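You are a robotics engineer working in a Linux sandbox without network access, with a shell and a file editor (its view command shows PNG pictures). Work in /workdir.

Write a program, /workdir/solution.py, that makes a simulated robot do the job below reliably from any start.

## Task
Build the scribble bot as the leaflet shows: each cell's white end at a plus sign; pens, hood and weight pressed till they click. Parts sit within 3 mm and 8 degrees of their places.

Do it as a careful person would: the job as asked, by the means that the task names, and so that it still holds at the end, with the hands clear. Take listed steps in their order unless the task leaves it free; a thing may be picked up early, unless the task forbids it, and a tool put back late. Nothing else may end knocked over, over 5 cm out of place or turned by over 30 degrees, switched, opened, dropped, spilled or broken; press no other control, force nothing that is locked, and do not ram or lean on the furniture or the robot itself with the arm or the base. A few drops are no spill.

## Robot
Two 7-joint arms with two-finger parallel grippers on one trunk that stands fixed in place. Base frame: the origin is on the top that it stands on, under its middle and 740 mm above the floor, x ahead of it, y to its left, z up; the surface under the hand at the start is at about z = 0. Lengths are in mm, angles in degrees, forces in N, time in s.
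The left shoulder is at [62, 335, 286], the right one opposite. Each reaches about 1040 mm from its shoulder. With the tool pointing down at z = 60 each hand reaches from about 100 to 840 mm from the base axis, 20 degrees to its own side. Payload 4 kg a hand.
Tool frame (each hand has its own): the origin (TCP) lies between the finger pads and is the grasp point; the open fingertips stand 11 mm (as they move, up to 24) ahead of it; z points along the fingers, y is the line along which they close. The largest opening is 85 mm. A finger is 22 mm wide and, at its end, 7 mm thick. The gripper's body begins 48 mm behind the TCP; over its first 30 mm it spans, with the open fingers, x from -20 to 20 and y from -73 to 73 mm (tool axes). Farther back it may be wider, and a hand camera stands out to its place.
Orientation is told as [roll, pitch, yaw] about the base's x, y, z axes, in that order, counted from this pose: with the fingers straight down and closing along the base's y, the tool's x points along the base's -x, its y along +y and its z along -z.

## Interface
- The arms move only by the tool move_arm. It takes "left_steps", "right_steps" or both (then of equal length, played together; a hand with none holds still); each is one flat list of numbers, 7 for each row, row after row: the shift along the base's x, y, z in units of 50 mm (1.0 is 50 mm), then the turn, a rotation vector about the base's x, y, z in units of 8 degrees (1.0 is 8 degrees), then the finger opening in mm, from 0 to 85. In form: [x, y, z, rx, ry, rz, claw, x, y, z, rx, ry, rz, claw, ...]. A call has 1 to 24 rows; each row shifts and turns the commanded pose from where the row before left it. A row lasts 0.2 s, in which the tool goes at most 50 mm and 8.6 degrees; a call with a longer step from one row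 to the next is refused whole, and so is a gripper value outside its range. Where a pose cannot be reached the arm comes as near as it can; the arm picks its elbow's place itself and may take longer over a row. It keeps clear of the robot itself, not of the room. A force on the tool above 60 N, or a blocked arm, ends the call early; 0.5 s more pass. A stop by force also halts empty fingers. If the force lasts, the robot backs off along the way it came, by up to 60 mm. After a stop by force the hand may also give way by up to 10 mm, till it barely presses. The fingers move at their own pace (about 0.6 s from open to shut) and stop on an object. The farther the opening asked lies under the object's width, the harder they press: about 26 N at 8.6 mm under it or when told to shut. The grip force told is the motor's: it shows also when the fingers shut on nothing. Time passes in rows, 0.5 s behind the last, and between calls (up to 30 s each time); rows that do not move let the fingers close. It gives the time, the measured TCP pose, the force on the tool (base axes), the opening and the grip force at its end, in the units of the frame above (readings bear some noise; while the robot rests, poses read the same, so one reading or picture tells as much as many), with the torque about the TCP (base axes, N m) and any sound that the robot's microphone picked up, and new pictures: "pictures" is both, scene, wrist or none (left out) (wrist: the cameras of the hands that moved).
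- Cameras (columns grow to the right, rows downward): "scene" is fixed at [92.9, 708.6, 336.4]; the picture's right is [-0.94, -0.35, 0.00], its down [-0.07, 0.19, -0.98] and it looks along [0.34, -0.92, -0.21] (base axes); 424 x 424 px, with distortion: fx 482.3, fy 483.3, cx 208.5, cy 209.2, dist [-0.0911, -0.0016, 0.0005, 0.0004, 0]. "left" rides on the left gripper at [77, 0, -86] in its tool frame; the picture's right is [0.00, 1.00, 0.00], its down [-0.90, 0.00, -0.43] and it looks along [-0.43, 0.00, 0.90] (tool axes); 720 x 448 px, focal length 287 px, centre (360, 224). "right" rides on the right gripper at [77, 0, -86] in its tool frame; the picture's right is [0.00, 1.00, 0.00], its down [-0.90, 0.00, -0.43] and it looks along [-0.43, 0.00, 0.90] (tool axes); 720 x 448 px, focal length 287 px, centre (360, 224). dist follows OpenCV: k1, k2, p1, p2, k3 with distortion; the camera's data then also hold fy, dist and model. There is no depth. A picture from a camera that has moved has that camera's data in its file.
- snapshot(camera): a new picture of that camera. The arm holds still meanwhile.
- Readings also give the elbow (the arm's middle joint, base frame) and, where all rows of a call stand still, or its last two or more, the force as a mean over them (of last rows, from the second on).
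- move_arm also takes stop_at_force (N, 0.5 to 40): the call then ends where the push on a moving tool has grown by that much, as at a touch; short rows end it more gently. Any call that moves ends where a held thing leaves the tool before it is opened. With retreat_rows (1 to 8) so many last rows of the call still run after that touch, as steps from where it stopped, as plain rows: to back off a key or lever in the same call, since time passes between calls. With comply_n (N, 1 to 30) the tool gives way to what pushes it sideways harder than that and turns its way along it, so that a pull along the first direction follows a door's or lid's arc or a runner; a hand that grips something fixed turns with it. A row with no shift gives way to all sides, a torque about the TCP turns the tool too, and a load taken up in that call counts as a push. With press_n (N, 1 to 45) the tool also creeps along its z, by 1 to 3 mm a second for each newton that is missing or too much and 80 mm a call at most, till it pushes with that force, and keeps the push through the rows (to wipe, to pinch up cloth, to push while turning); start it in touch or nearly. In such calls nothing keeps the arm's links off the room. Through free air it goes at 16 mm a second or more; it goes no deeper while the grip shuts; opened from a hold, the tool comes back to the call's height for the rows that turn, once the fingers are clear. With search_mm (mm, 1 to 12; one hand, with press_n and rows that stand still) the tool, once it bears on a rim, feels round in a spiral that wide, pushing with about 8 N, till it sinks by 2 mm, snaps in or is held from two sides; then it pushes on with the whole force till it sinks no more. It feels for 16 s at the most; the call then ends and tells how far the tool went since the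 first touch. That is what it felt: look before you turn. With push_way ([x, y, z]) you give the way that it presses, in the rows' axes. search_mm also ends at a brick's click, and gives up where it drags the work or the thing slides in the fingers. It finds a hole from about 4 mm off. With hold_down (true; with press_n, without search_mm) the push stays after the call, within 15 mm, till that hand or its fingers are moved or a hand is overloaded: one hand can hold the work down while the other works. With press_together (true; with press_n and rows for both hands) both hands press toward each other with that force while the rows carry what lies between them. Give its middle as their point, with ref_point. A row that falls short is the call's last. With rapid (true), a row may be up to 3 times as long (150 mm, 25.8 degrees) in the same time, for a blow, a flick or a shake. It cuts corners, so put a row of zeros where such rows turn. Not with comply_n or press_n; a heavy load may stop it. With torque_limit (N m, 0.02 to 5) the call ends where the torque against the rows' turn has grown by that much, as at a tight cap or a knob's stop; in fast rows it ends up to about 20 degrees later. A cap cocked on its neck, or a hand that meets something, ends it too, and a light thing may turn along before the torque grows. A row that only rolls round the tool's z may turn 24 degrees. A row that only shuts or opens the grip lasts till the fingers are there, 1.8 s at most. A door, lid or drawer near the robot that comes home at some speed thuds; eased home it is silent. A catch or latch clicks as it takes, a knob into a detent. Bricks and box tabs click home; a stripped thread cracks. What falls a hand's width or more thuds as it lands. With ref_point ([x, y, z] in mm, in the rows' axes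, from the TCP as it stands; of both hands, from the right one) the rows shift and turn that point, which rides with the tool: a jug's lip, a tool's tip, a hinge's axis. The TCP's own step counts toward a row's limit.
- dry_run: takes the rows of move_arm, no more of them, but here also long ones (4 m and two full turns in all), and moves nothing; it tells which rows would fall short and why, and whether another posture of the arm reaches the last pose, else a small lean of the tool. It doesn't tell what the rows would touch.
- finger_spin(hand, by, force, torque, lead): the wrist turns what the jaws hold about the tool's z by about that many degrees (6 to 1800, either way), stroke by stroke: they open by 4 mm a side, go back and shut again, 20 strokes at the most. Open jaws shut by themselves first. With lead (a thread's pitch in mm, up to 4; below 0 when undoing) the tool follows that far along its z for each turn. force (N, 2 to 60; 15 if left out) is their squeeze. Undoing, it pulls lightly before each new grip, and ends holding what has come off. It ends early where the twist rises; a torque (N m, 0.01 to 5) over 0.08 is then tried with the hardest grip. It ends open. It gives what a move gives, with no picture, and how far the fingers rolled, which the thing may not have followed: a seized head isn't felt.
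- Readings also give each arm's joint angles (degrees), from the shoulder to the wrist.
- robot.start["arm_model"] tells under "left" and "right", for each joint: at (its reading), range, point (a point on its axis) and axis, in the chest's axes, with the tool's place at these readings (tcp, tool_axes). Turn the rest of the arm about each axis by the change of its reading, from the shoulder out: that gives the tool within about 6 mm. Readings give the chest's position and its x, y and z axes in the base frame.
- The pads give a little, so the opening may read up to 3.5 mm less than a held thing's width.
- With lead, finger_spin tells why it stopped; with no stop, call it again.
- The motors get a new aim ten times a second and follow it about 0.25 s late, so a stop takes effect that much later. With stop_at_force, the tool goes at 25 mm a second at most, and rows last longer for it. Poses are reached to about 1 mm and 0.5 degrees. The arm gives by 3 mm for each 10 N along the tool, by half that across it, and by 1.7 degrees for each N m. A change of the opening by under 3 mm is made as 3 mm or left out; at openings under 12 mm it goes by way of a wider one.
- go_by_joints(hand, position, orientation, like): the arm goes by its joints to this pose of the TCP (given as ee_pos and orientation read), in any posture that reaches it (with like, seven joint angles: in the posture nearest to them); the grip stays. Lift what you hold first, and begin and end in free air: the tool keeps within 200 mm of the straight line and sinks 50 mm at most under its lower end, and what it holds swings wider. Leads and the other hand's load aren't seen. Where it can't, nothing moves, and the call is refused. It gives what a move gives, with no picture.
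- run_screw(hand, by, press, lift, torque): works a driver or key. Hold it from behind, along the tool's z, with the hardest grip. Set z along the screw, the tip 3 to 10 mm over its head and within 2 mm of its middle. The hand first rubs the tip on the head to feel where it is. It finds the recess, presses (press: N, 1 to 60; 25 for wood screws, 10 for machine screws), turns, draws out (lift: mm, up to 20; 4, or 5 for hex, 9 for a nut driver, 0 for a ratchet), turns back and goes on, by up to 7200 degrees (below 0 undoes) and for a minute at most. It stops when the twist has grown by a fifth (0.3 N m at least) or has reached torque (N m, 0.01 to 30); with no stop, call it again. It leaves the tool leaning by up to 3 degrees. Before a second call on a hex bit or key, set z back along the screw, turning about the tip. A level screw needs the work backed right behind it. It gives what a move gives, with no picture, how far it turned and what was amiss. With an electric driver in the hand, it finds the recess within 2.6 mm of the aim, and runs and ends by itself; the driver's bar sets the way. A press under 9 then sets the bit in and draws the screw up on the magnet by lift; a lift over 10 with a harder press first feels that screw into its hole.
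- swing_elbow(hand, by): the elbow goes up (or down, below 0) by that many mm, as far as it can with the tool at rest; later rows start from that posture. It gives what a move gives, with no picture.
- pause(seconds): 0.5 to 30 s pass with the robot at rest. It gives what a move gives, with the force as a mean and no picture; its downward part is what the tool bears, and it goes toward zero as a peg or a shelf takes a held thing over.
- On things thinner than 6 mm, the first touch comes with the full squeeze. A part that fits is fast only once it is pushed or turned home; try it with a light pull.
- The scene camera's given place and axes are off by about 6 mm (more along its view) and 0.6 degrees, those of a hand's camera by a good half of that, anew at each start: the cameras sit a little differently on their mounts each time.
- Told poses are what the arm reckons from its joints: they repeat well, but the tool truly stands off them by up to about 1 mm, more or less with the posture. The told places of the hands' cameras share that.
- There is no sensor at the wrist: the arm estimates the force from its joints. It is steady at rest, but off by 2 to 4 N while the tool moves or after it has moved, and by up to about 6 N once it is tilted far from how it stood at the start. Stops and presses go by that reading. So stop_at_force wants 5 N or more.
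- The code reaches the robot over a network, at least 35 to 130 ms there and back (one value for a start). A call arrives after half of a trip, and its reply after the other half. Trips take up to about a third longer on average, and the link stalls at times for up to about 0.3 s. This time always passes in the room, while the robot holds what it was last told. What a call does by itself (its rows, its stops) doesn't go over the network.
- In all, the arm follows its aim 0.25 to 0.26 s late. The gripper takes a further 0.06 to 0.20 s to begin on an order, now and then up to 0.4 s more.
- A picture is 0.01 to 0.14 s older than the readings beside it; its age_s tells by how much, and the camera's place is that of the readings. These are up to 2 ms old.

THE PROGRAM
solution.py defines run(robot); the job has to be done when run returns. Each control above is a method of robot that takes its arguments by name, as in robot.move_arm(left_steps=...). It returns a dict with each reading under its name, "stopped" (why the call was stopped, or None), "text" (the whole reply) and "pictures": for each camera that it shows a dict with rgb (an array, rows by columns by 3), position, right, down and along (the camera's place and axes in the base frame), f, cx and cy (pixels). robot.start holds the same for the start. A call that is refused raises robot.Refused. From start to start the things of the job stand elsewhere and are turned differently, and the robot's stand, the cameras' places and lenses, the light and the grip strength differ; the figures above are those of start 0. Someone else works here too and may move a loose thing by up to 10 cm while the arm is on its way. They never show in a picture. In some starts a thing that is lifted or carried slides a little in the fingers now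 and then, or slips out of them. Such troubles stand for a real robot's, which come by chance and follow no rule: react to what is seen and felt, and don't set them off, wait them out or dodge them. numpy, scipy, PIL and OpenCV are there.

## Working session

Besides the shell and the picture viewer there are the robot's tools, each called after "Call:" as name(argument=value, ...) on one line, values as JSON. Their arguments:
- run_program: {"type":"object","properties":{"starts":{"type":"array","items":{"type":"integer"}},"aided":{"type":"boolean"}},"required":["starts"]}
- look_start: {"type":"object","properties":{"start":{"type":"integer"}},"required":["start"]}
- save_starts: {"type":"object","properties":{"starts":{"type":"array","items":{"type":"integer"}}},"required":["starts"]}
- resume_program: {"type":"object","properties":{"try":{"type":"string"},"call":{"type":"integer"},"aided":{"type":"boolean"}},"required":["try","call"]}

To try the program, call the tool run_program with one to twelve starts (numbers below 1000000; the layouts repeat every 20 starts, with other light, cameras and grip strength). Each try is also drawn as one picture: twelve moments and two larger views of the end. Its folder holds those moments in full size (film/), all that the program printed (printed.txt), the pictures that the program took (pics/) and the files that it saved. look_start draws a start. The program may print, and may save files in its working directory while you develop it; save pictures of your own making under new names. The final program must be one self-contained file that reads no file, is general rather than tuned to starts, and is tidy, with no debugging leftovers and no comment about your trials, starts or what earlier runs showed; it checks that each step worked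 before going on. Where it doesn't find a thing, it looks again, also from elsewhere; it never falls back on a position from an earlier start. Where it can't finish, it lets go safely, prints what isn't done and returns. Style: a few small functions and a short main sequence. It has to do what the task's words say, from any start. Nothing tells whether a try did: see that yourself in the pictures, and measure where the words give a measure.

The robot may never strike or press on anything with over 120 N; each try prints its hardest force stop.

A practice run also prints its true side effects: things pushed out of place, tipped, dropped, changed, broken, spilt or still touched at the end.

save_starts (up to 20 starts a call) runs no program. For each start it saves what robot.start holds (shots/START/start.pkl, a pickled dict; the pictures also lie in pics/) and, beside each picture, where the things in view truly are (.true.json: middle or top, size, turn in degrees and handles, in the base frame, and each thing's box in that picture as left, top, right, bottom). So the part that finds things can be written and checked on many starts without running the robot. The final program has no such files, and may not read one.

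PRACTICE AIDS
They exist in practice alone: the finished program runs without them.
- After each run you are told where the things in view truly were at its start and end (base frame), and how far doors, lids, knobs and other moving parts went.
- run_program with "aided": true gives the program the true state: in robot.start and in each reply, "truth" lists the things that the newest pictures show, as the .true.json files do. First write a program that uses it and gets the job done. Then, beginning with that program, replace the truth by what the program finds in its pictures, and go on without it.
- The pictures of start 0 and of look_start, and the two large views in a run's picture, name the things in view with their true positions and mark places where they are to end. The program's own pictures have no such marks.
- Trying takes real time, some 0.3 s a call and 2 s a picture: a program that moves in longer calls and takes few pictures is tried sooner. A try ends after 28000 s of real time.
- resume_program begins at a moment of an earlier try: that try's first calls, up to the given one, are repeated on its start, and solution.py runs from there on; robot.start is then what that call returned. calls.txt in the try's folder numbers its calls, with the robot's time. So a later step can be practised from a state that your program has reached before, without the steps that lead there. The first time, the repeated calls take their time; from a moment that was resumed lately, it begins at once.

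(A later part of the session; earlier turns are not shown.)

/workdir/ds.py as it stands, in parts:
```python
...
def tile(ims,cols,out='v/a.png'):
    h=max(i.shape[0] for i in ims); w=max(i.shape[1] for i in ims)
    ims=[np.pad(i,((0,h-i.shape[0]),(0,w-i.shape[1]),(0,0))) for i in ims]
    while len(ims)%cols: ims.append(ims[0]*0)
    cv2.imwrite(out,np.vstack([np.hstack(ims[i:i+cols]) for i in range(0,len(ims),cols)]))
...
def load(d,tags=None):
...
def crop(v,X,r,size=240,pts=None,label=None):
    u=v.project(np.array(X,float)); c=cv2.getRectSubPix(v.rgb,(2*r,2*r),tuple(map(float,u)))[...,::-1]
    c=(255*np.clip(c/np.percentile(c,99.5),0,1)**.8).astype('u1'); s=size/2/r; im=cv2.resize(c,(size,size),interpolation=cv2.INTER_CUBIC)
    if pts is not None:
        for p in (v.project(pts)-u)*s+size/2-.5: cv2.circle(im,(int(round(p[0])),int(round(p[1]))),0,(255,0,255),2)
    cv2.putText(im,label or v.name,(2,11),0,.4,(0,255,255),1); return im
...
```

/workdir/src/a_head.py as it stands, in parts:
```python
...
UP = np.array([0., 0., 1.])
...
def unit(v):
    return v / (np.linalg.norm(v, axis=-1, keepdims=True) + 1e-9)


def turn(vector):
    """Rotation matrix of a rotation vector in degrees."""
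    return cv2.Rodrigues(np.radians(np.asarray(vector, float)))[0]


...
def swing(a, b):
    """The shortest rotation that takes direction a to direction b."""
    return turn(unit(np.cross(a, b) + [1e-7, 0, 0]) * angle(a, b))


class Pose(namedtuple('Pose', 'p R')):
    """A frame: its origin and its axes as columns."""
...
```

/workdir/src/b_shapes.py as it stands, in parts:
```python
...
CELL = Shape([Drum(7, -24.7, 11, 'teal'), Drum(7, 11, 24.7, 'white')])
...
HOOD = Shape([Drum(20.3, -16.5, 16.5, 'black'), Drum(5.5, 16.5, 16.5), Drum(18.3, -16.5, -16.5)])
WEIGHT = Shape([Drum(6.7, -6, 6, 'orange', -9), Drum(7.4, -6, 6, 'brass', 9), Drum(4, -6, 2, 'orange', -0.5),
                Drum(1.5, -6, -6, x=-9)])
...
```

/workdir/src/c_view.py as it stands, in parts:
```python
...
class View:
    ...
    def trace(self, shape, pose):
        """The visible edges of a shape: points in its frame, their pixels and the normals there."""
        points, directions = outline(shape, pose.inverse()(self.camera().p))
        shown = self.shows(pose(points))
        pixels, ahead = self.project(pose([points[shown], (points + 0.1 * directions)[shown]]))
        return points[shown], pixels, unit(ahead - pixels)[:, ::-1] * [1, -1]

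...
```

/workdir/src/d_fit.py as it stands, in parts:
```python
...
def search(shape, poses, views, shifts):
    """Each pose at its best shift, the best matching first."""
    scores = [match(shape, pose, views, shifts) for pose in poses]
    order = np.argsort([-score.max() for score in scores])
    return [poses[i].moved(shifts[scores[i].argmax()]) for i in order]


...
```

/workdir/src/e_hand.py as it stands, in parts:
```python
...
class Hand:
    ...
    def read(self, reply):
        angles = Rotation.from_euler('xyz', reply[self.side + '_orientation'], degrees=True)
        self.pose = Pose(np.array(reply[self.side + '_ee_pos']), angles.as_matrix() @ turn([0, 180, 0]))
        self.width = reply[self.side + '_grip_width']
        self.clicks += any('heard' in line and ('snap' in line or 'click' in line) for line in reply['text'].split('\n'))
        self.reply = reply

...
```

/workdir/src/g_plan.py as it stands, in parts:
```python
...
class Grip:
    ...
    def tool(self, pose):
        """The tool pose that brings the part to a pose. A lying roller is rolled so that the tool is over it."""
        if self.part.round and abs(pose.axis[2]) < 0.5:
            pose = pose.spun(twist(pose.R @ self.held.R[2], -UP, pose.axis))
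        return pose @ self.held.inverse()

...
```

```bash
cd /workdir && cat > t17.py <<'E'
from ds import *
import re
d='runs/013_start1'; V,H,T=load(d); L=open(d+'/out.txt').read().split('\n'); ims=[]
for i,l in enumerate(L):
    if 'measure_held' in l:
        n=int(re.search(r'look v(\d+)',L[i-1]).group(1))
        if n in(20,21,28,29,59,60,73,74,79,80,111,112):
            a=[float(x) for x in re.search(r'<\[(.*?)\] ax\[(.*?)\] hx(\S+)>',l).group(1).split()]; ax=unit(np.array([float(x) for x in re.search(r'ax\[(.*?)\]',l).group(1).split()]))
            sh=CELL if n<30 else HOOD if n<100 else WEIGHT; v=V[n]; R=swing(UP,ax) if n<100 else turn([0,180,0]); P=v.tool@Pose(np.array(a),R)
            ims.append(crop(v,v.tool([0,0,20]),90,360,P(v.trace(sh,P)[0]),str(n)))
tile(ims,4)
E
python3 t17.py
```

```text
(no output)
```

View /workdir/v/a.png

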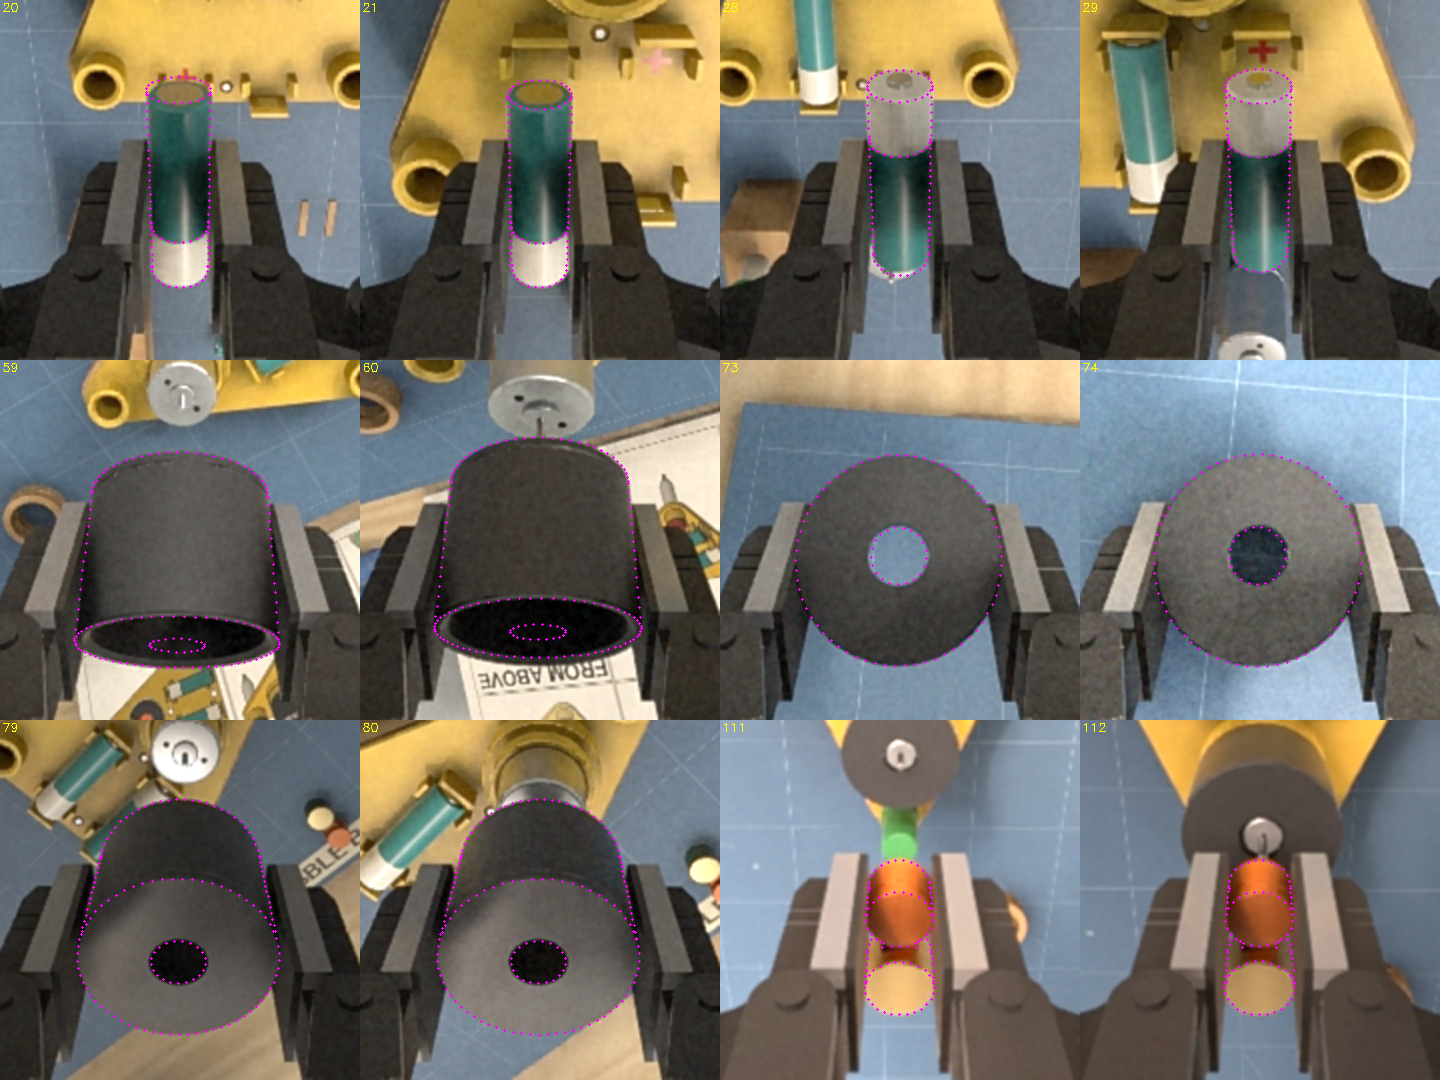

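```bash
cd /workdir && cat build.sh && wc -l src/* && cat src/a_head.py src/b_shapes.py
```

```text
#!/bin/bash
# build.sh [final]
cd /workdir; if [ "$1" = final ]; then cat src/[a-y]_*.py > solution.py; else cat src/[a-z]_*.py > solution.py; fi
python3 -c "import ast;ast.parse(open('solution.py').read())" && wc -l solution.py
   92 src/a_head.py
  147 src/b_shapes.py
   86 src/c_view.py
  114 src/d_fit.py
  108 src/e_hand.py
  212 src/f_bench.py
   97 src/g_plan.py
  157 src/h_steps.py
   92 src/z_debug.py
 1105 total
"""Builds the scribble bot: cells, motor, hood, pens and weight, in the leaflet's order.

Parts are found by colour and measured by fitting their shapes to the hand cameras' pictures.
Lengths are in mm, angles in degrees, forces in N; poses are in the robot's base frame.
"""
from collections import namedtuple
from copy import copy
from functools import lru_cache
from itertools import islice, product
from operator import itemgetter

import cv2
import numpy as np
from scipy.optimize import least_squares
from scipy.spatial.transform import Rotation

UP = np.array([0., 0., 1.])


class Trouble(Exception):
    """A step did not work."""


# ---------------------------------------------------------------- geometry

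def unit(v):
    return v / (np.linalg.norm(v, axis=-1, keepdims=True) + 1e-9)


def turn(vector):
    """Rotation matrix of a rotation vector in degrees."""
    return cv2.Rodrigues(np.radians(np.asarray(vector, float)))[0]


def heading(v):
    return np.degrees(np.arctan2(v[1], v[0]))


def turn_between(a, b):
    """The rotation vector in degrees that takes axes a to axes b."""
    return Rotation.from_matrix(b @ a.T).as_rotvec(degrees=True)


def angle(a, b):
    return np.degrees(np.arccos(np.clip(unit(a) @ unit(b), -1, 1)))


def twist(a, b, axis):
    """The turn about an axis that takes direction a nearest to direction b."""
    return np.degrees(np.arctan2(np.cross(a, b) @ axis, a @ b - (a @ axis) * (b @ axis)))


def swing(a, b):
    """The shortest rotation that takes direction a to direction b."""
    return turn(unit(np.cross(a, b) + [1e-7, 0, 0]) * angle(a, b))


class Pose(namedtuple('Pose', 'p R')):
    """A frame: its origin and its axes as columns."""

    def __call__(self, points):
        return np.asarray(points, float) @ self.R.T + self.p

    def __matmul__(self, other):
        return Pose(self(other.p), self.R @ other.R)

    def inverse(self):
        return Pose(-self.p @ self.R, self.R.T)

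    def moved(self, shift, rotation=(0, 0, 0)):
        return Pose(self.p + shift, turn(rotation) @ self.R)

    def spun(self, degrees):
        return Pose(self.p, self.R @ turn(UP * degrees))

    def at_height(self, z):
        return Pose(np.r_[self.p[:2], z], self.R)

    @property
    def axis(self):
        return self.R[:, 2]


def level(x, y, z=0, yaw=0):
    return Pose(np.array([x, y, z], float), turn(UP * yaw))


def pointing_down(position, yaw, lean=0):
    """A tool pose with the fingers down, leant about the line along which they close."""
    return Pose(np.asarray(position, float), turn(UP * yaw) @ turn([0, 180 + lean, 0]))


# ---------------------------------------------------------------- shapes

Drum = namedtuple('Drum', 'radius low high colour x y', defaults=(None, 0, 0))  # along z; a rim if it has no height
Shape = namedtuple('Shape', 'drums corners', defaults=((),))


def circle(radius, spacing):
    """Unit vectors round the z axis, about so far apart on that radius."""
    angles = np.linspace(0, 2 * np.pi, int(2 * np.pi * radius / spacing) + 4, endpoint=False)
    return np.c_[np.cos(angles), np.sin(angles), 0 * angles]


def disc(x, y, radius, z, spacing=3):
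    return circle(radius, spacing) * radius + [x, y, z]


def slab(x, y, half_x, half_y, z):
    return np.array([(x + a * half_x, y + b * half_y, z) for a, b in ((-1, -1), (1, -1), (1, 1), (-1, 1))], float)


def lines(corners, spacing):
    """Points along the sides of a polygon."""
    return np.vstack([np.linspace(a, b, int(np.linalg.norm(b - a) / spacing) + 1, endpoint=False)
                      for a, b in zip(corners, np.roll(corners, -1, 0))])


def hull(drum):
    return np.vstack([disc(drum.x, drum.y, drum.radius, z) for z in (drum.low, drum.high)])


def lowest(shape, R):
    """How far a shape reaches under its origin when it is turned by R."""
    return -min((hull(drum) @ R[2]).min() for drum in shape.drums)


def hidden(shape, points, eye):
    """Which points a shape's drums hide from an eye, all in the shape's frame."""
    ray, result = eye - points + 1e-6, np.zeros(len(points), bool)
    for drum in shape.drums:
        if drum.high > drum.low:
            ends = np.sort((np.array([[drum.low + 0.2], [drum.high - 0.2]]) - points[:, 2]) / ray[:, 2], axis=0)
            offset = points[:, :2] - [drum.x, drum.y]
            nearest = -(offset * ray[:, :2]).sum(1) / (ray[:, :2] ** 2).sum(1)
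            along = np.clip(nearest, np.maximum(ends[0], 0), ends[1])
            result |= (ends[1] > 0) & (np.hypot(*(offset + along[:, None] * ray[:, :2]).T) < drum.radius - 0.1)
    return result


def outline(shape, eye, spacing=2):
    """Points on the edges of a shape that an eye in its frame sees, and the edges' directions."""
    if not shape.drums:
        points = lines(shape.corners, 15)
        directions = np.roll(points, -1, 0) - points
        return points + directions / 2, unit(directions)
    pieces = []
    for drum in shape.drums:
        ring, middle = circle(drum.radius, spacing), np.array([drum.x, drum.y, 0])
        pieces += [(middle + ring * drum.radius + UP * z, np.cross(UP, ring)) for z in {drum.low, drum.high}]
        toward = (eye - middle) * [1, 1, 0]
        spread = np.degrees(np.arccos(min(1, drum.radius / np.linalg.norm(toward))))
        heights = np.arange(drum.low + spacing / 2, drum.high, spacing)[:, None] * UP
        pieces += [(middle + turn(UP * side) @ unit(toward) * drum.radius + heights, 0 * heights + UP)
                   for side in (-spread, spread)]
    points, directions = map(np.vstack, zip(*pieces))
    seen = ~hidden(shape, points, eye)
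    return points[seen], directions[seen]


def fingertips(opening):
    """How far the fingertips stand ahead of the TCP."""
    return np.sqrt(57.5 ** 2 - (37 - (85.4 - opening) / 2) ** 2) - 33


@lru_cache
def gripper(opening):
    """Points on the fingers, the gripper's body, its camera and the wrist, in the tool frame."""
    tip, half, knuckle = fingertips(opening), opening / 2, 62 + 0.13 * opening
    fingers = [(0, 11, half + 7), (6, 11, half + 13), (26, 13.5, half + 13), (38, 13.5, half + 13), (45, 14, half + 30),
               (60, 20, half + 34), (77, 20, (half + 38 + knuckle) / 2), (95, 20, knuckle), (110, 20, knuckle)]
    slabs = [slab(0, side * (half + outer) / 2, wide, (outer - half) / 2, tip - back)
             for back, wide, outer in fingers for side in (-1, 1)]
    slabs += [slab(0, 0, 20, 40, -48), slab(70, 0, 25, 22, -75), slab(75, 0, 30, 22, -110), slab(-40, 0, 20, 25, -85)]
    return np.vstack([lines(corners, 6) for corners in slabs] + [disc(0, 0, 46, z, 12) for z in range(-80, -330, -40)])


# ---------------------------------------------------------------- the kit

CELL = Shape([Drum(7, -24.7, 11, 'teal'), Drum(7, 11, 24.7, 'white')])
MOTOR = Shape([Drum(13.8, -18.7, 18.7, 'steel'), Drum(5, 18.7, 20.7), Drum(1.1, 20.7, 33.2), Drum(4, -24.3, -18.7)])
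HOOD = Shape([Drum(20.3, -16.5, 16.5, 'black'), Drum(5.5, 16.5, 16.5), Drum(18.3, -16.5, -16.5)])
WEIGHT = Shape([Drum(6.7, -6, 6, 'orange', -9), Drum(7.4, -6, 6, 'brass', 9), Drum(4, -6, 2, 'orange', -0.5),
                Drum(1.5, -6, -6, x=-9)])
PENS = {colour: Shape([Drum(6.6, 15.7, 44.7, colour), Drum(8, 12, 15.7), Drum(6, -33, 12), Drum(1, -45, -33)])
        for colour in ('green', 'blue', 'red')}

# The deck and the board share their origin, which lies on the table; x points away from the robot.
SOCKETS = {'green': (0, -62), 'blue': (48, 48.5), 'red': (-48, 48.5)}
CUP, BAYS, BAY_Y = (0, -22), (16, -16), 32.2
DECK = Shape([Drum(radius, 73.5, 73.5, None, *place) for place in SOCKETS.values() for radius in (5.9, 9.5)]
             + [Drum(radius, 83.5, 83.5, None, *CUP) for radius in (13.9, 17.3)])
BOARD = Shape([], slab(0, 0, 150, 320, 12))
LEAFLET = Shape([], np.array([(0, -210, 2), (148, -210, 265), (148, 210, 265), (0, 210, 2)], float))
GROUNDS = (0, 12, 62.5)  # the tops of the table, the board and the deck's plate

# What the hand has to keep clear of, as the tops of convex blocks.
DECK_BLOCKS = ([np.vstack([disc(*place, 14, 62.5) for place in SOCKETS.values()]), disc(*CUP, 20.5, 83.5)]
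               + [disc(*place, 9.5, 73.5) for place in SOCKETS.values()]
               + [slab(x, BAY_Y + y, 11, 7, 74) for x in BAYS for y in (-22.5, 22.5)])
BOARD_BLOCKS = ([BOARD.corners, slab(55, 210, 16, 76, 54), disc(55, -160, 20, 25)]
                + [slab(x, y, 2.5, 12, 15) for x in (-62.5, -47.5) for y in (160, 255)]
                + [disc(290, y, 115, 130) for y in (-410, 410)])
LEAFLET_BLOCKS = [slab(100 + x / 2, 0, 100 - x / 2, 210, 1.8 * (x + 8)) for x in range(0, 148, 8)]
ROBOT_BLOCKS = [disc(0, 0, 70, 500), disc(60, 330, 50, 330), disc(60, -330, 50, 330)]

# A hold: the point between the pads, the width there, how far the fingertips pass that point,
# and the line along which they close (None: any line across the part's axis).
Hold = namedtuple('Hold', 'point width depth line', defaults=(None,))


class Part:
    """A part of the kit, and what is known of it."""

    def __init__(self, name, shape, holds, tilts, rests, seat, entry, clicks=False, lean=25):
        self.name, self.shape, self.holds, self.clicks = name, shape, holds, clicks
        self.tilts = tilts  # how it may be found: turns about its x
        self.rests = rests  # those in which it may be set down
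        self.seat, self.entry = seat, entry  # its place on the deck, and how far it sinks to get there
        self.lean = lean  # how far the tool may lean as it seats it
        self.round = all(drum.x == 0 for drum in shape.drums)
        self.pose, self.seated = None, False


def kit(plus_ends):
    """The parts in the leaflet's order. plus_ends tells for each bay which way along y its plus sign lies."""
    cell_holds = [Hold((0, 0, 0), 14, 4.5), Hold((0, 0, 0), 49.5, 4.5, (0, 0, 1))]
    weight_holds = [Hold((-9, 0, 0), 13.5, 4.5, (0, 1, 0)), *(Hold((0.3, 0, 0), 31.5, 4.5, (1, y, 0)) for y in (0, 0.35, -0.35))]
    pen_holds = [Hold((0, 0, 32), 13.5, 11)]
    return [
        *(Part('cell', CELL, cell_holds, (0, 90, 180), (90,), level(x, BAY_Y, 69).moved(0, (-90 * end, 0, 0)), 14, lean=9)
          for x, end in zip(BAYS, plus_ends)),
        Part('motor', MOTOR, [Hold((0, 0, 10), 27.6, 8)], (0, 25, 90), (0, 90), level(*CUP, 86.8), 21),
        Part('hood', HOOD, [Hold((0, 0, 4), 40.6, 10)], (0, 25, 90, 180), (0, 90), level(*CUP, 92.5), 44, True),
        *(Part(colour + ' pen', PENS[colour], pen_holds, (0, 90), (90,), level(*place, 59), 60, True, 50)
          for colour, place in SOCKETS.items()),
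        Part('weight', WEIGHT, weight_holds, (0, 90, 180, 270), (0, 90, 270), level(CUP[0], CUP[1] - 9, 118, -90), 8, True)]
```

```bash
cd /workdir && cat src/c_view.py src/d_fit.py src/e_hand.py
```

```text
# ---------------------------------------------------------------- pictures

# Ranges of log(red / green), log(blue / green) and log brightness, counted from the board's blue.
COLOURS = {
    'board': ((-0.08, 0.08), (-0.08, 0.06), (-1, 1)), 'yellow': ((0.3, 0.6), (-1.7, -0.85), (-1, 2)),
    'teal': ((-0.8, -0.17), (-0.3, -0.15), (-1, 2)), 'white': ((0.2, 0.31), (-0.32, -0.2), (0.3, 2)),
    'steel': ((0.17, 0.27), (-0.27, -0.16), (-0.1, 2)), 'black': ((0.19, 0.3), (-0.26, -0.15), (-3, -0.3)),
    'orange': ((0.66, 1.2), (-1.3, -0.55), (-1, 2)), 'brass': ((0.28, 0.46), (-0.8, -0.55), (-1, 2)),
    'green': ((-0.7, -0.22), (-1, -0.52), (-1, 2)), 'blue': ((-0.45, 0.08), (0.2, 0.6), (-1, 2)),
    'red': ((0.8, 1.7), (-0.45, -0.12), (-1, 2))}


def sample(image, pixels):
    """An image's values at pixel positions of any shape; zero outside it."""
    flat = np.asarray(pixels, np.float32).reshape(-1, 2)
    padded = np.resize(flat, (len(flat) // 500 + 1, 500, 2))
    values = cv2.remap(image, padded, None, cv2.INTER_LINEAR).reshape(-1, *image.shape[2:])
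    return values[:len(flat)].reshape(np.shape(pixels)[:-1] + image.shape[2:])


def blurred(image, sigma):
    return cv2.GaussianBlur(image.astype(np.float32), (0, 0), sigma)


class View:
    """A picture of a hand's camera, with the hand's pose and the things that may stand in the way."""

    def __init__(self, hand, picture):
        self.hand, self.tool, self.width, self.screens = hand, hand.pose, min(hand.width, 85), []
        self.focal, self.centre = picture['f'], np.array([picture['cx'], picture['cy']])
        self.rgb = blurred(picture['rgb'], 0.6)
        red, green, blue = np.log(self.rgb + 4).transpose(2, 0, 1)
        self.tones = np.dstack([red - green, blue - green, (red + green + blue) / 3])
        dx, dy = (cv2.Sobel(np.log(self.rgb + 15), -1, *order, scale=1 / 8) for order in ((1, 0), (0, 1)))
        energy = (dx ** 2 + dy ** 2).sum(2, keepdims=True)
        self.faint = np.sqrt(0.03 ** 2 + 4 * np.median(energy))  # the contrast of a barely visible edge
        doubled = np.dstack([(dx ** 2 - dy ** 2).sum(2), 2 * (dx * dy).sum(2)])  # cosine and sine of twice its angle
        self.grain = blurred(doubled / (energy + self.faint ** 2), 0.8)

    def camera(self):
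        lens = self.hand.lens
        return self.tool @ self.hand.mount @ Pose(lens[:3], turn(lens[3:6]))

    def project(self, points):
        seen = self.camera().inverse()(points)
        return seen[..., :2] / np.maximum(seen[..., 2:], 1) * self.focal * (1 + self.hand.lens[6] / 100) + self.centre

    def shows(self, points):
        """Which points are in the picture and not behind the fingers or other things."""
        eye, local = self.hand.mount.p, self.tool.inverse()(points)
        share = np.minimum(1, (fingertips(self.width) - eye[2]) / np.maximum(local[:, 2] - eye[2], 1e-3))
        passing = eye + share[:, None] * (local - eye)
        shown = (passing[:, 0] > 13) | ((abs(passing[:, 1]) < self.width / 2 + 2) & (passing[:, 0] > -45))
        for shape, pose in self.screens:
            shown &= ~hidden(shape, pose.inverse()(points), pose.inverse()(self.camera().p))
        return shown & (abs(self.project(points) - self.centre) < self.centre - 4).all(1)

    def likeness(self, colour, pixels):
        """How much some pixels have a colour, 0 to 1."""
        tones = sample(self.tones, pixels) - self.hand.board_tone
        excess = (tones - np.clip(tones, *np.transpose(COLOURS[colour]))) / [0.05, 0.05, 0.25]
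        return np.exp(-(excess ** 2).sum(-1))

    def trace(self, shape, pose):
        """The visible edges of a shape: points in its frame, their pixels and the normals there."""
        points, directions = outline(shape, pose.inverse()(self.camera().p))
        shown = self.shows(pose(points))
        pixels, ahead = self.project(pose([points[shown], (points + 0.1 * directions)[shown]]))
        return points[shown], pixels, unit(ahead - pixels)[:, ::-1] * [1, -1]

    def edges(self, shape, pose, reach):
        """Where the picture has an edge near each point of a shape's outline, and how distinct it is."""
        points, pixels, normals = self.trace(shape, pose)
        offsets = np.arange(-reach - 0.75, reach + 0.8, 0.25)
        across = pixels[:, None] + offsets[:, None] * normals[:, None]
        profile = np.mean([sample(self.rgb, across + k * normals[:, None, ::-1] * [1, -1]) for k in (-1, 0, 1)], 0)
        slope = np.linalg.norm(profile[:, 4:] - profile[:, :-4], axis=2)
        before, here, after = slope[:, :-2], slope[:, 1:-1], slope[:, 2:]
        contrast = here / (profile[:, 3:-3].mean(2) + 15)
        clarity = contrast ** 2 / (contrast ** 2 + self.faint ** 2) * (here >= np.maximum(before, after))
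        best = np.arange(len(points)), np.argmax(clarity * contrast ** 0.3 * np.exp(-(offsets[3:-3] / reach) ** 2), 1)
        between = ((before - after) / (before - 2 * here + after - 1e-6))[best] / 8
        found = pixels + (offsets[3:-3][best[1]] + np.clip(between, -0.2, 0.2))[:, None] * normals
        return self, points, found, normals, clarity[best]


# ---------------------------------------------------------------- fitting shapes to pictures

def grid(reach, step):
    """Level shifts that fill a disc."""
    line = np.arange(-(reach // step), reach // step + 1) * step
    return np.array([(x, y, 0.) for x, y in product(line, line) if np.hypot(x, y) <= reach])


def match(shape, pose, views, shifts=np.zeros((1, 3))):
    """How well the pictures show a shape's edges and colours at a pose, for each of some shifts of it."""
    def shifted(view, points):
        pixels = view.project(points)
        return pixels + np.tensordot(shifts, view.project(points + np.eye(3)[:, None]) - pixels, 1)

    edges, colours = [np.zeros((len(shifts), 20))], [np.zeros((len(shifts), 1))]
    for view in views:
        points, _, normals = view.trace(shape, pose)
        doubled = np.c_[normals[:, 0] ** 2 - normals[:, 1] ** 2, 2 * normals.prod(1)]
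        edges.append(np.einsum('snk,nk->sn', sample(view.grain, shifted(view, pose(points))), doubled))
        for drum in shape.drums:
            if drum.colour:
                core = pose([(drum.x, drum.y, z) for z in np.linspace(drum.low, drum.high, 7)[1::2]])
                colours.append(view.likeness(drum.colour, shifted(view, core[view.shows(core)])))
    return np.hstack(edges).mean(1) + 0.4 * np.hstack(colours).mean(1)


def search(shape, poses, views, shifts):
    """Each pose at its best shift, the best matching first."""
    scores = [match(shape, pose, views, shifts) for pose in poses]
    order = np.argsort([-score.max() for score in scores])
    return [poses[i].moved(shifts[scores[i].argmax()]) for i in order]


def solve(edges, pose, prior, spread, hand=None):
    """The pose that best meets some edges and lies within a spread (shift, turn) of a prior one.

    With a hand, its camera's calibration is adjusted too.
    """
    def misfit(x):
        if hand:
            hand.lens = x[6:]
        trial = prior.moved(x[:3], x[3:6])
        errors = [((view.project(trial(points)) - found) * normals).sum(1) for view, points, found, normals, _ in edges]
        return np.concatenate([np.arctan(error) * weight for error, weight in zip(errors, weights)] + [x / spread])

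    weights = [edge[4] * 12 / np.sqrt(len(edge[4]) + 20) for edge in edges]
    start = np.r_[pose.p - prior.p, turn_between(prior.R, pose.R)]
    if hand:
        start, spread = np.r_[start, hand.lens], np.r_[spread, 3, 3, 3, 0.4, 0.4, 0.4, 0.7]
    step = least_squares(lambda x: misfit(start + x), 0 * start, max_nfev=8, ftol=1e-3, x_scale=10).x
    misfit(start + step)
    return prior.moved((start + step)[:3], (start + step)[3:6])


def fit(shape, prior, views, spread, reaches=(3, 2, 1.5), hand=None):
    """Settles a shape on the edges near a pose."""
    pose = prior
    for reach in reaches:
        pose = solve([view.edges(shape, pose, reach) for view in views], pose, prior, spread, hand)
    return pose


def ground_map(colour, views, points, leaflet=None):
    """How much the pictures agree that each point of a grid has a colour. The leaflet's prints don't count."""
    flat, total, count = points.reshape(-1, 3), 0, 0.3
    for view in views:
        shown = view.shows(flat)
        if leaflet:
            eye, local = leaflet.inverse()(view.camera().p), leaflet.inverse()(flat)
            normal = np.cross(*np.diff(LEAFLET.corners[:3], axis=0))
            hit = eye + (local - eye) * (eye @ normal / ((eye - local) @ normal))[:, None]
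            shown &= ~((abs(hit[:, 1]) < 215) & (hit[:, 2] > -5) & (hit[:, 2] < eye[2]))
        total, count = total + view.likeness(colour, view.project(flat)) * shown, count + shown
    return (total / count).reshape(points.shape[:-1])


def peaks(strength, points, count, apart=25):
    """The points at the highest peaks of a map."""
    for _ in range(count):
        if strength.max() > 0.06:
            place = points[np.unravel_index(strength.argmax(), strength.shape)]
            strength = strength * (np.linalg.norm((points - place)[..., :2], axis=-1) > apart)
            yield place


def attitudes(part):
    """The ways a part may rest, without those that look alike."""
    marks = np.array([[drum.x, drum.y, drum.high] for drum in part.shape.drums])
    turns = (turn(UP * yaw) @ turn([tilt, 0, 0]) for tilt in part.tilts for yaw in range(0, 360, 45 if tilt % 90 else 15))
    return list({tuple(np.round(marks @ R.T, 1).ravel() + 0): R for R in turns}.values())


def at_rest(part, pose):
    """A fitted pose, levelled and set on the ground where it nearly is so."""
    ups = [turn([tilt, 0, 0])[2] for tilt in part.tilts if tilt % 90 == 0]
    if part.round:
        ups = [turn(UP * (heading(pose.R[2]) - 90)) @ up for up in ups]
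    up = pose.R @ max(ups, key=lambda up: up @ pose.R[2])
    R = swing(up, UP) @ pose.R if angle(up, UP) < 6 else pose.R
    height = min((ground + lowest(part.shape, R) for ground in GROUNDS), key=lambda z: abs(z - pose.p[2]))
    return Pose(pose.p, R).at_height(height if abs(height - pose.p[2]) < 4 else pose.p[2])


def recognise(part, place, grounds, views):
    """The best match and pose for a part whose coloured patch was seen at a place."""
    shape, patch = part.shape, part.shape.drums[0]
    views = sorted(views, key=lambda v: np.linalg.norm(v.camera().p - place) + 1e3 * ~v.shows(place[None])[0])[:3]
    middle = np.array([patch.x, patch.y, (patch.low + patch.high) / 2])
    poses = [Pose(place - R @ middle, R).at_height(z + lowest(shape, R)) for R in attitudes(part) for z in grounds]
    fits = [fit(shape, pose, views, (3, 3, 3, 10, 10, 10)) for pose in search(shape, poses, views, grid(14, 2))[:6]]
    scores = [match(shape, pose, views)[0] + 0.005 * pose.axis[2] for pose in fits]
    return max(scores), at_rest(part, fits[np.argmax(scores)])


# ---------------------------------------------------------------- the hands

UPPER_ARM, FOREARM, WRIST_TO_TCP = 420.8, 314.4, 309.5
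TRAVEL_HEIGHT = 260


class Hand:
    """One arm: its readings, its commanded pose and its camera's calibration."""

    def __init__(self, robot, side):
        self.robot, self.side, start = robot, side, robot.start
        self.sign = 1 if side == 'left' else -1
        self.shoulder = np.add(start['chest position'], start['arm_model'][side]['point'][1])
        self.clicks = 0  # how many it has heard
        self.read(start)
        self.aim, self.opening = self.pose, min(self.width, 85)
        self.mount = self.pose.inverse() @ camera_pose(start['pictures'][side])
        self.lens = np.zeros(7)  # corrections to the camera's place, turn and focal length
        self.board_tone = np.array([-0.18, 0.14, 4.3])  # the board's blue as this camera sees it

    def read(self, reply):
        angles = Rotation.from_euler('xyz', reply[self.side + '_orientation'], degrees=True)
        self.pose = Pose(np.array(reply[self.side + '_ee_pos']), angles.as_matrix() @ turn([0, 180, 0]))
        self.width = reply[self.side + '_grip_width']
        self.clicks += any('heard' in line and ('snap' in line or 'click' in line) for line in reply['text'].split('\n'))
        self.reply = reply

    def posture(self, pose):
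        """The joint angles that reach a pose with the elbow up, or None if they are near a limit."""
        reach = pose([0, 0, -WRIST_TO_TCP]) - self.shoulder
        length = np.linalg.norm(reach)
        if not 260 < length < 715 or reach[0] < 0.5 * -abs(reach[1]) or np.hypot(*reach[:2]) < 120:
            return None
        across = unit(np.cross(UP, reach))
        lift = np.arccos((UPPER_ARM ** 2 + length ** 2 - FOREARM ** 2) / (2 * UPPER_ARM * length))
        upper = turn(-across * np.degrees(lift)) @ unit(reach)
        fore = unit(reach - UPPER_ARM * upper)
        bend = unit(np.cross(fore, pose.axis))
        joints = [-self.sign * heading(reach), twist(UP, upper, across), 0, angle(upper, fore),
                  self.sign * twist(across, bend, fore), angle(fore, pose.axis),
                  self.sign * twist(-bend, pose.R[:, 1], pose.axis)]
        return joints if abs(joints[4]) < 100 and 20 < joints[5] < 113 and abs(joints[6]) < 166 else None

    def reaches(self, pose):
        return bool(self.posture(pose) and self.posture(pose.at_height(max(pose.p[2], TRAVEL_HEIGHT))))

    def steps(self, pose, step=45, arc=8):
        """The rows of a straight move to a pose."""
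        shift = pose.p - self.aim.p
        rotation = turn_between(self.aim.R, pose.R)
        count = int(max(1, np.ceil(np.linalg.norm(shift) / step), np.ceil(np.linalg.norm(rotation) / arc)))
        return [*map(float, np.r_[shift / 50, rotation / 8] / count), self.opening] * count

    def move(self, pose=None, opening=None, step=45, rest=0, **options):
        """Goes straight to a pose, then rests for some rows. Tells whether it got there unhindered."""
        self.opening = self.opening if opening is None else float(np.clip(opening, 0, 85))
        steps = (self.steps(pose, step) if pose else []) + [0, 0, 0, 0, 0, 0, self.opening] * rest
        for first in range(0, len(steps), 24 * 7):
            self.read(self.robot.move_arm(**{self.side + '_steps': steps[first:first + 24 * 7]}, **options))
            done = not self.reply['stopped'] and 'out of reach' not in self.reply['text']
            if not done:
                break
        self.aim = pose or self.aim
        error = turn_between(self.aim.R, self.pose.R)
        trust = 1 if not done or np.linalg.norm(self.pose.p - self.aim.p) > 1.5 else 0.3
        self.aim = self.aim.moved(trust * (self.pose.p - self.aim.p), trust * error)
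        return done

    def rise(self, height=TRAVEL_HEIGHT):
        if self.pose.p[2] < height - 20:
            self.move(self.aim.at_height(height))

    def travel(self, pose):
        """Goes up and over to above a pose. Tells whether it can go straight down to it from there."""
        above = pose.at_height(max(pose.p[2], TRAVEL_HEIGHT))
        self.rise()
        angles = Rotation.from_matrix(above.R @ turn([0, 180, 0])).as_euler('xyz', degrees=True)
        try:
            self.read(self.robot.go_by_joints(hand=self.side, position=above.p.tolist(), orientation=angles.tolist(),
                                              like=[float(joint) for joint in self.posture(above)]))
        except self.robot.Refused:
            return False
        if self.reply['stopped']:
            self.aim = self.pose
            return False
        self.aim = above
        plan = self.robot.dry_run(**{self.side + '_steps': self.steps(pose)})
        return 'fall short' not in plan['text']

    def look(self):
        self.read(self.robot.pause(seconds=0.5))
        return View(self, self.robot.snapshot(camera=self.side)['pictures'][self.side])


def camera_pose(picture):
    axes = np.array([picture['right'], picture['down'], picture['along']]).T
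    return Pose(np.array(picture['position']), Rotation.from_matrix(axes).as_matrix())


def stations(hand, point, direction, height):
    """Tool poses at a height from which the camera sees a point, each with how ill it suits the direction."""
    for yaw, lean, ahead, aside in product(range(0, 360, 20), (0, 20, -20), (5, 15, 25), (0, 25, -25)):
        tool = pointing_down([0, 0, height], yaw, lean)
        eye, ray = tool(hand.mount.p), tool.R @ [-np.tan(np.radians(ahead)), np.tan(np.radians(aside)), 1]
        shift = point - eye - ray * (point - eye)[2] / ray[2]
        yield angle(ray, direction) + 0.2 * (abs(lean) + abs(aside) + abs(ahead - 15)), tool.moved(shift)
```

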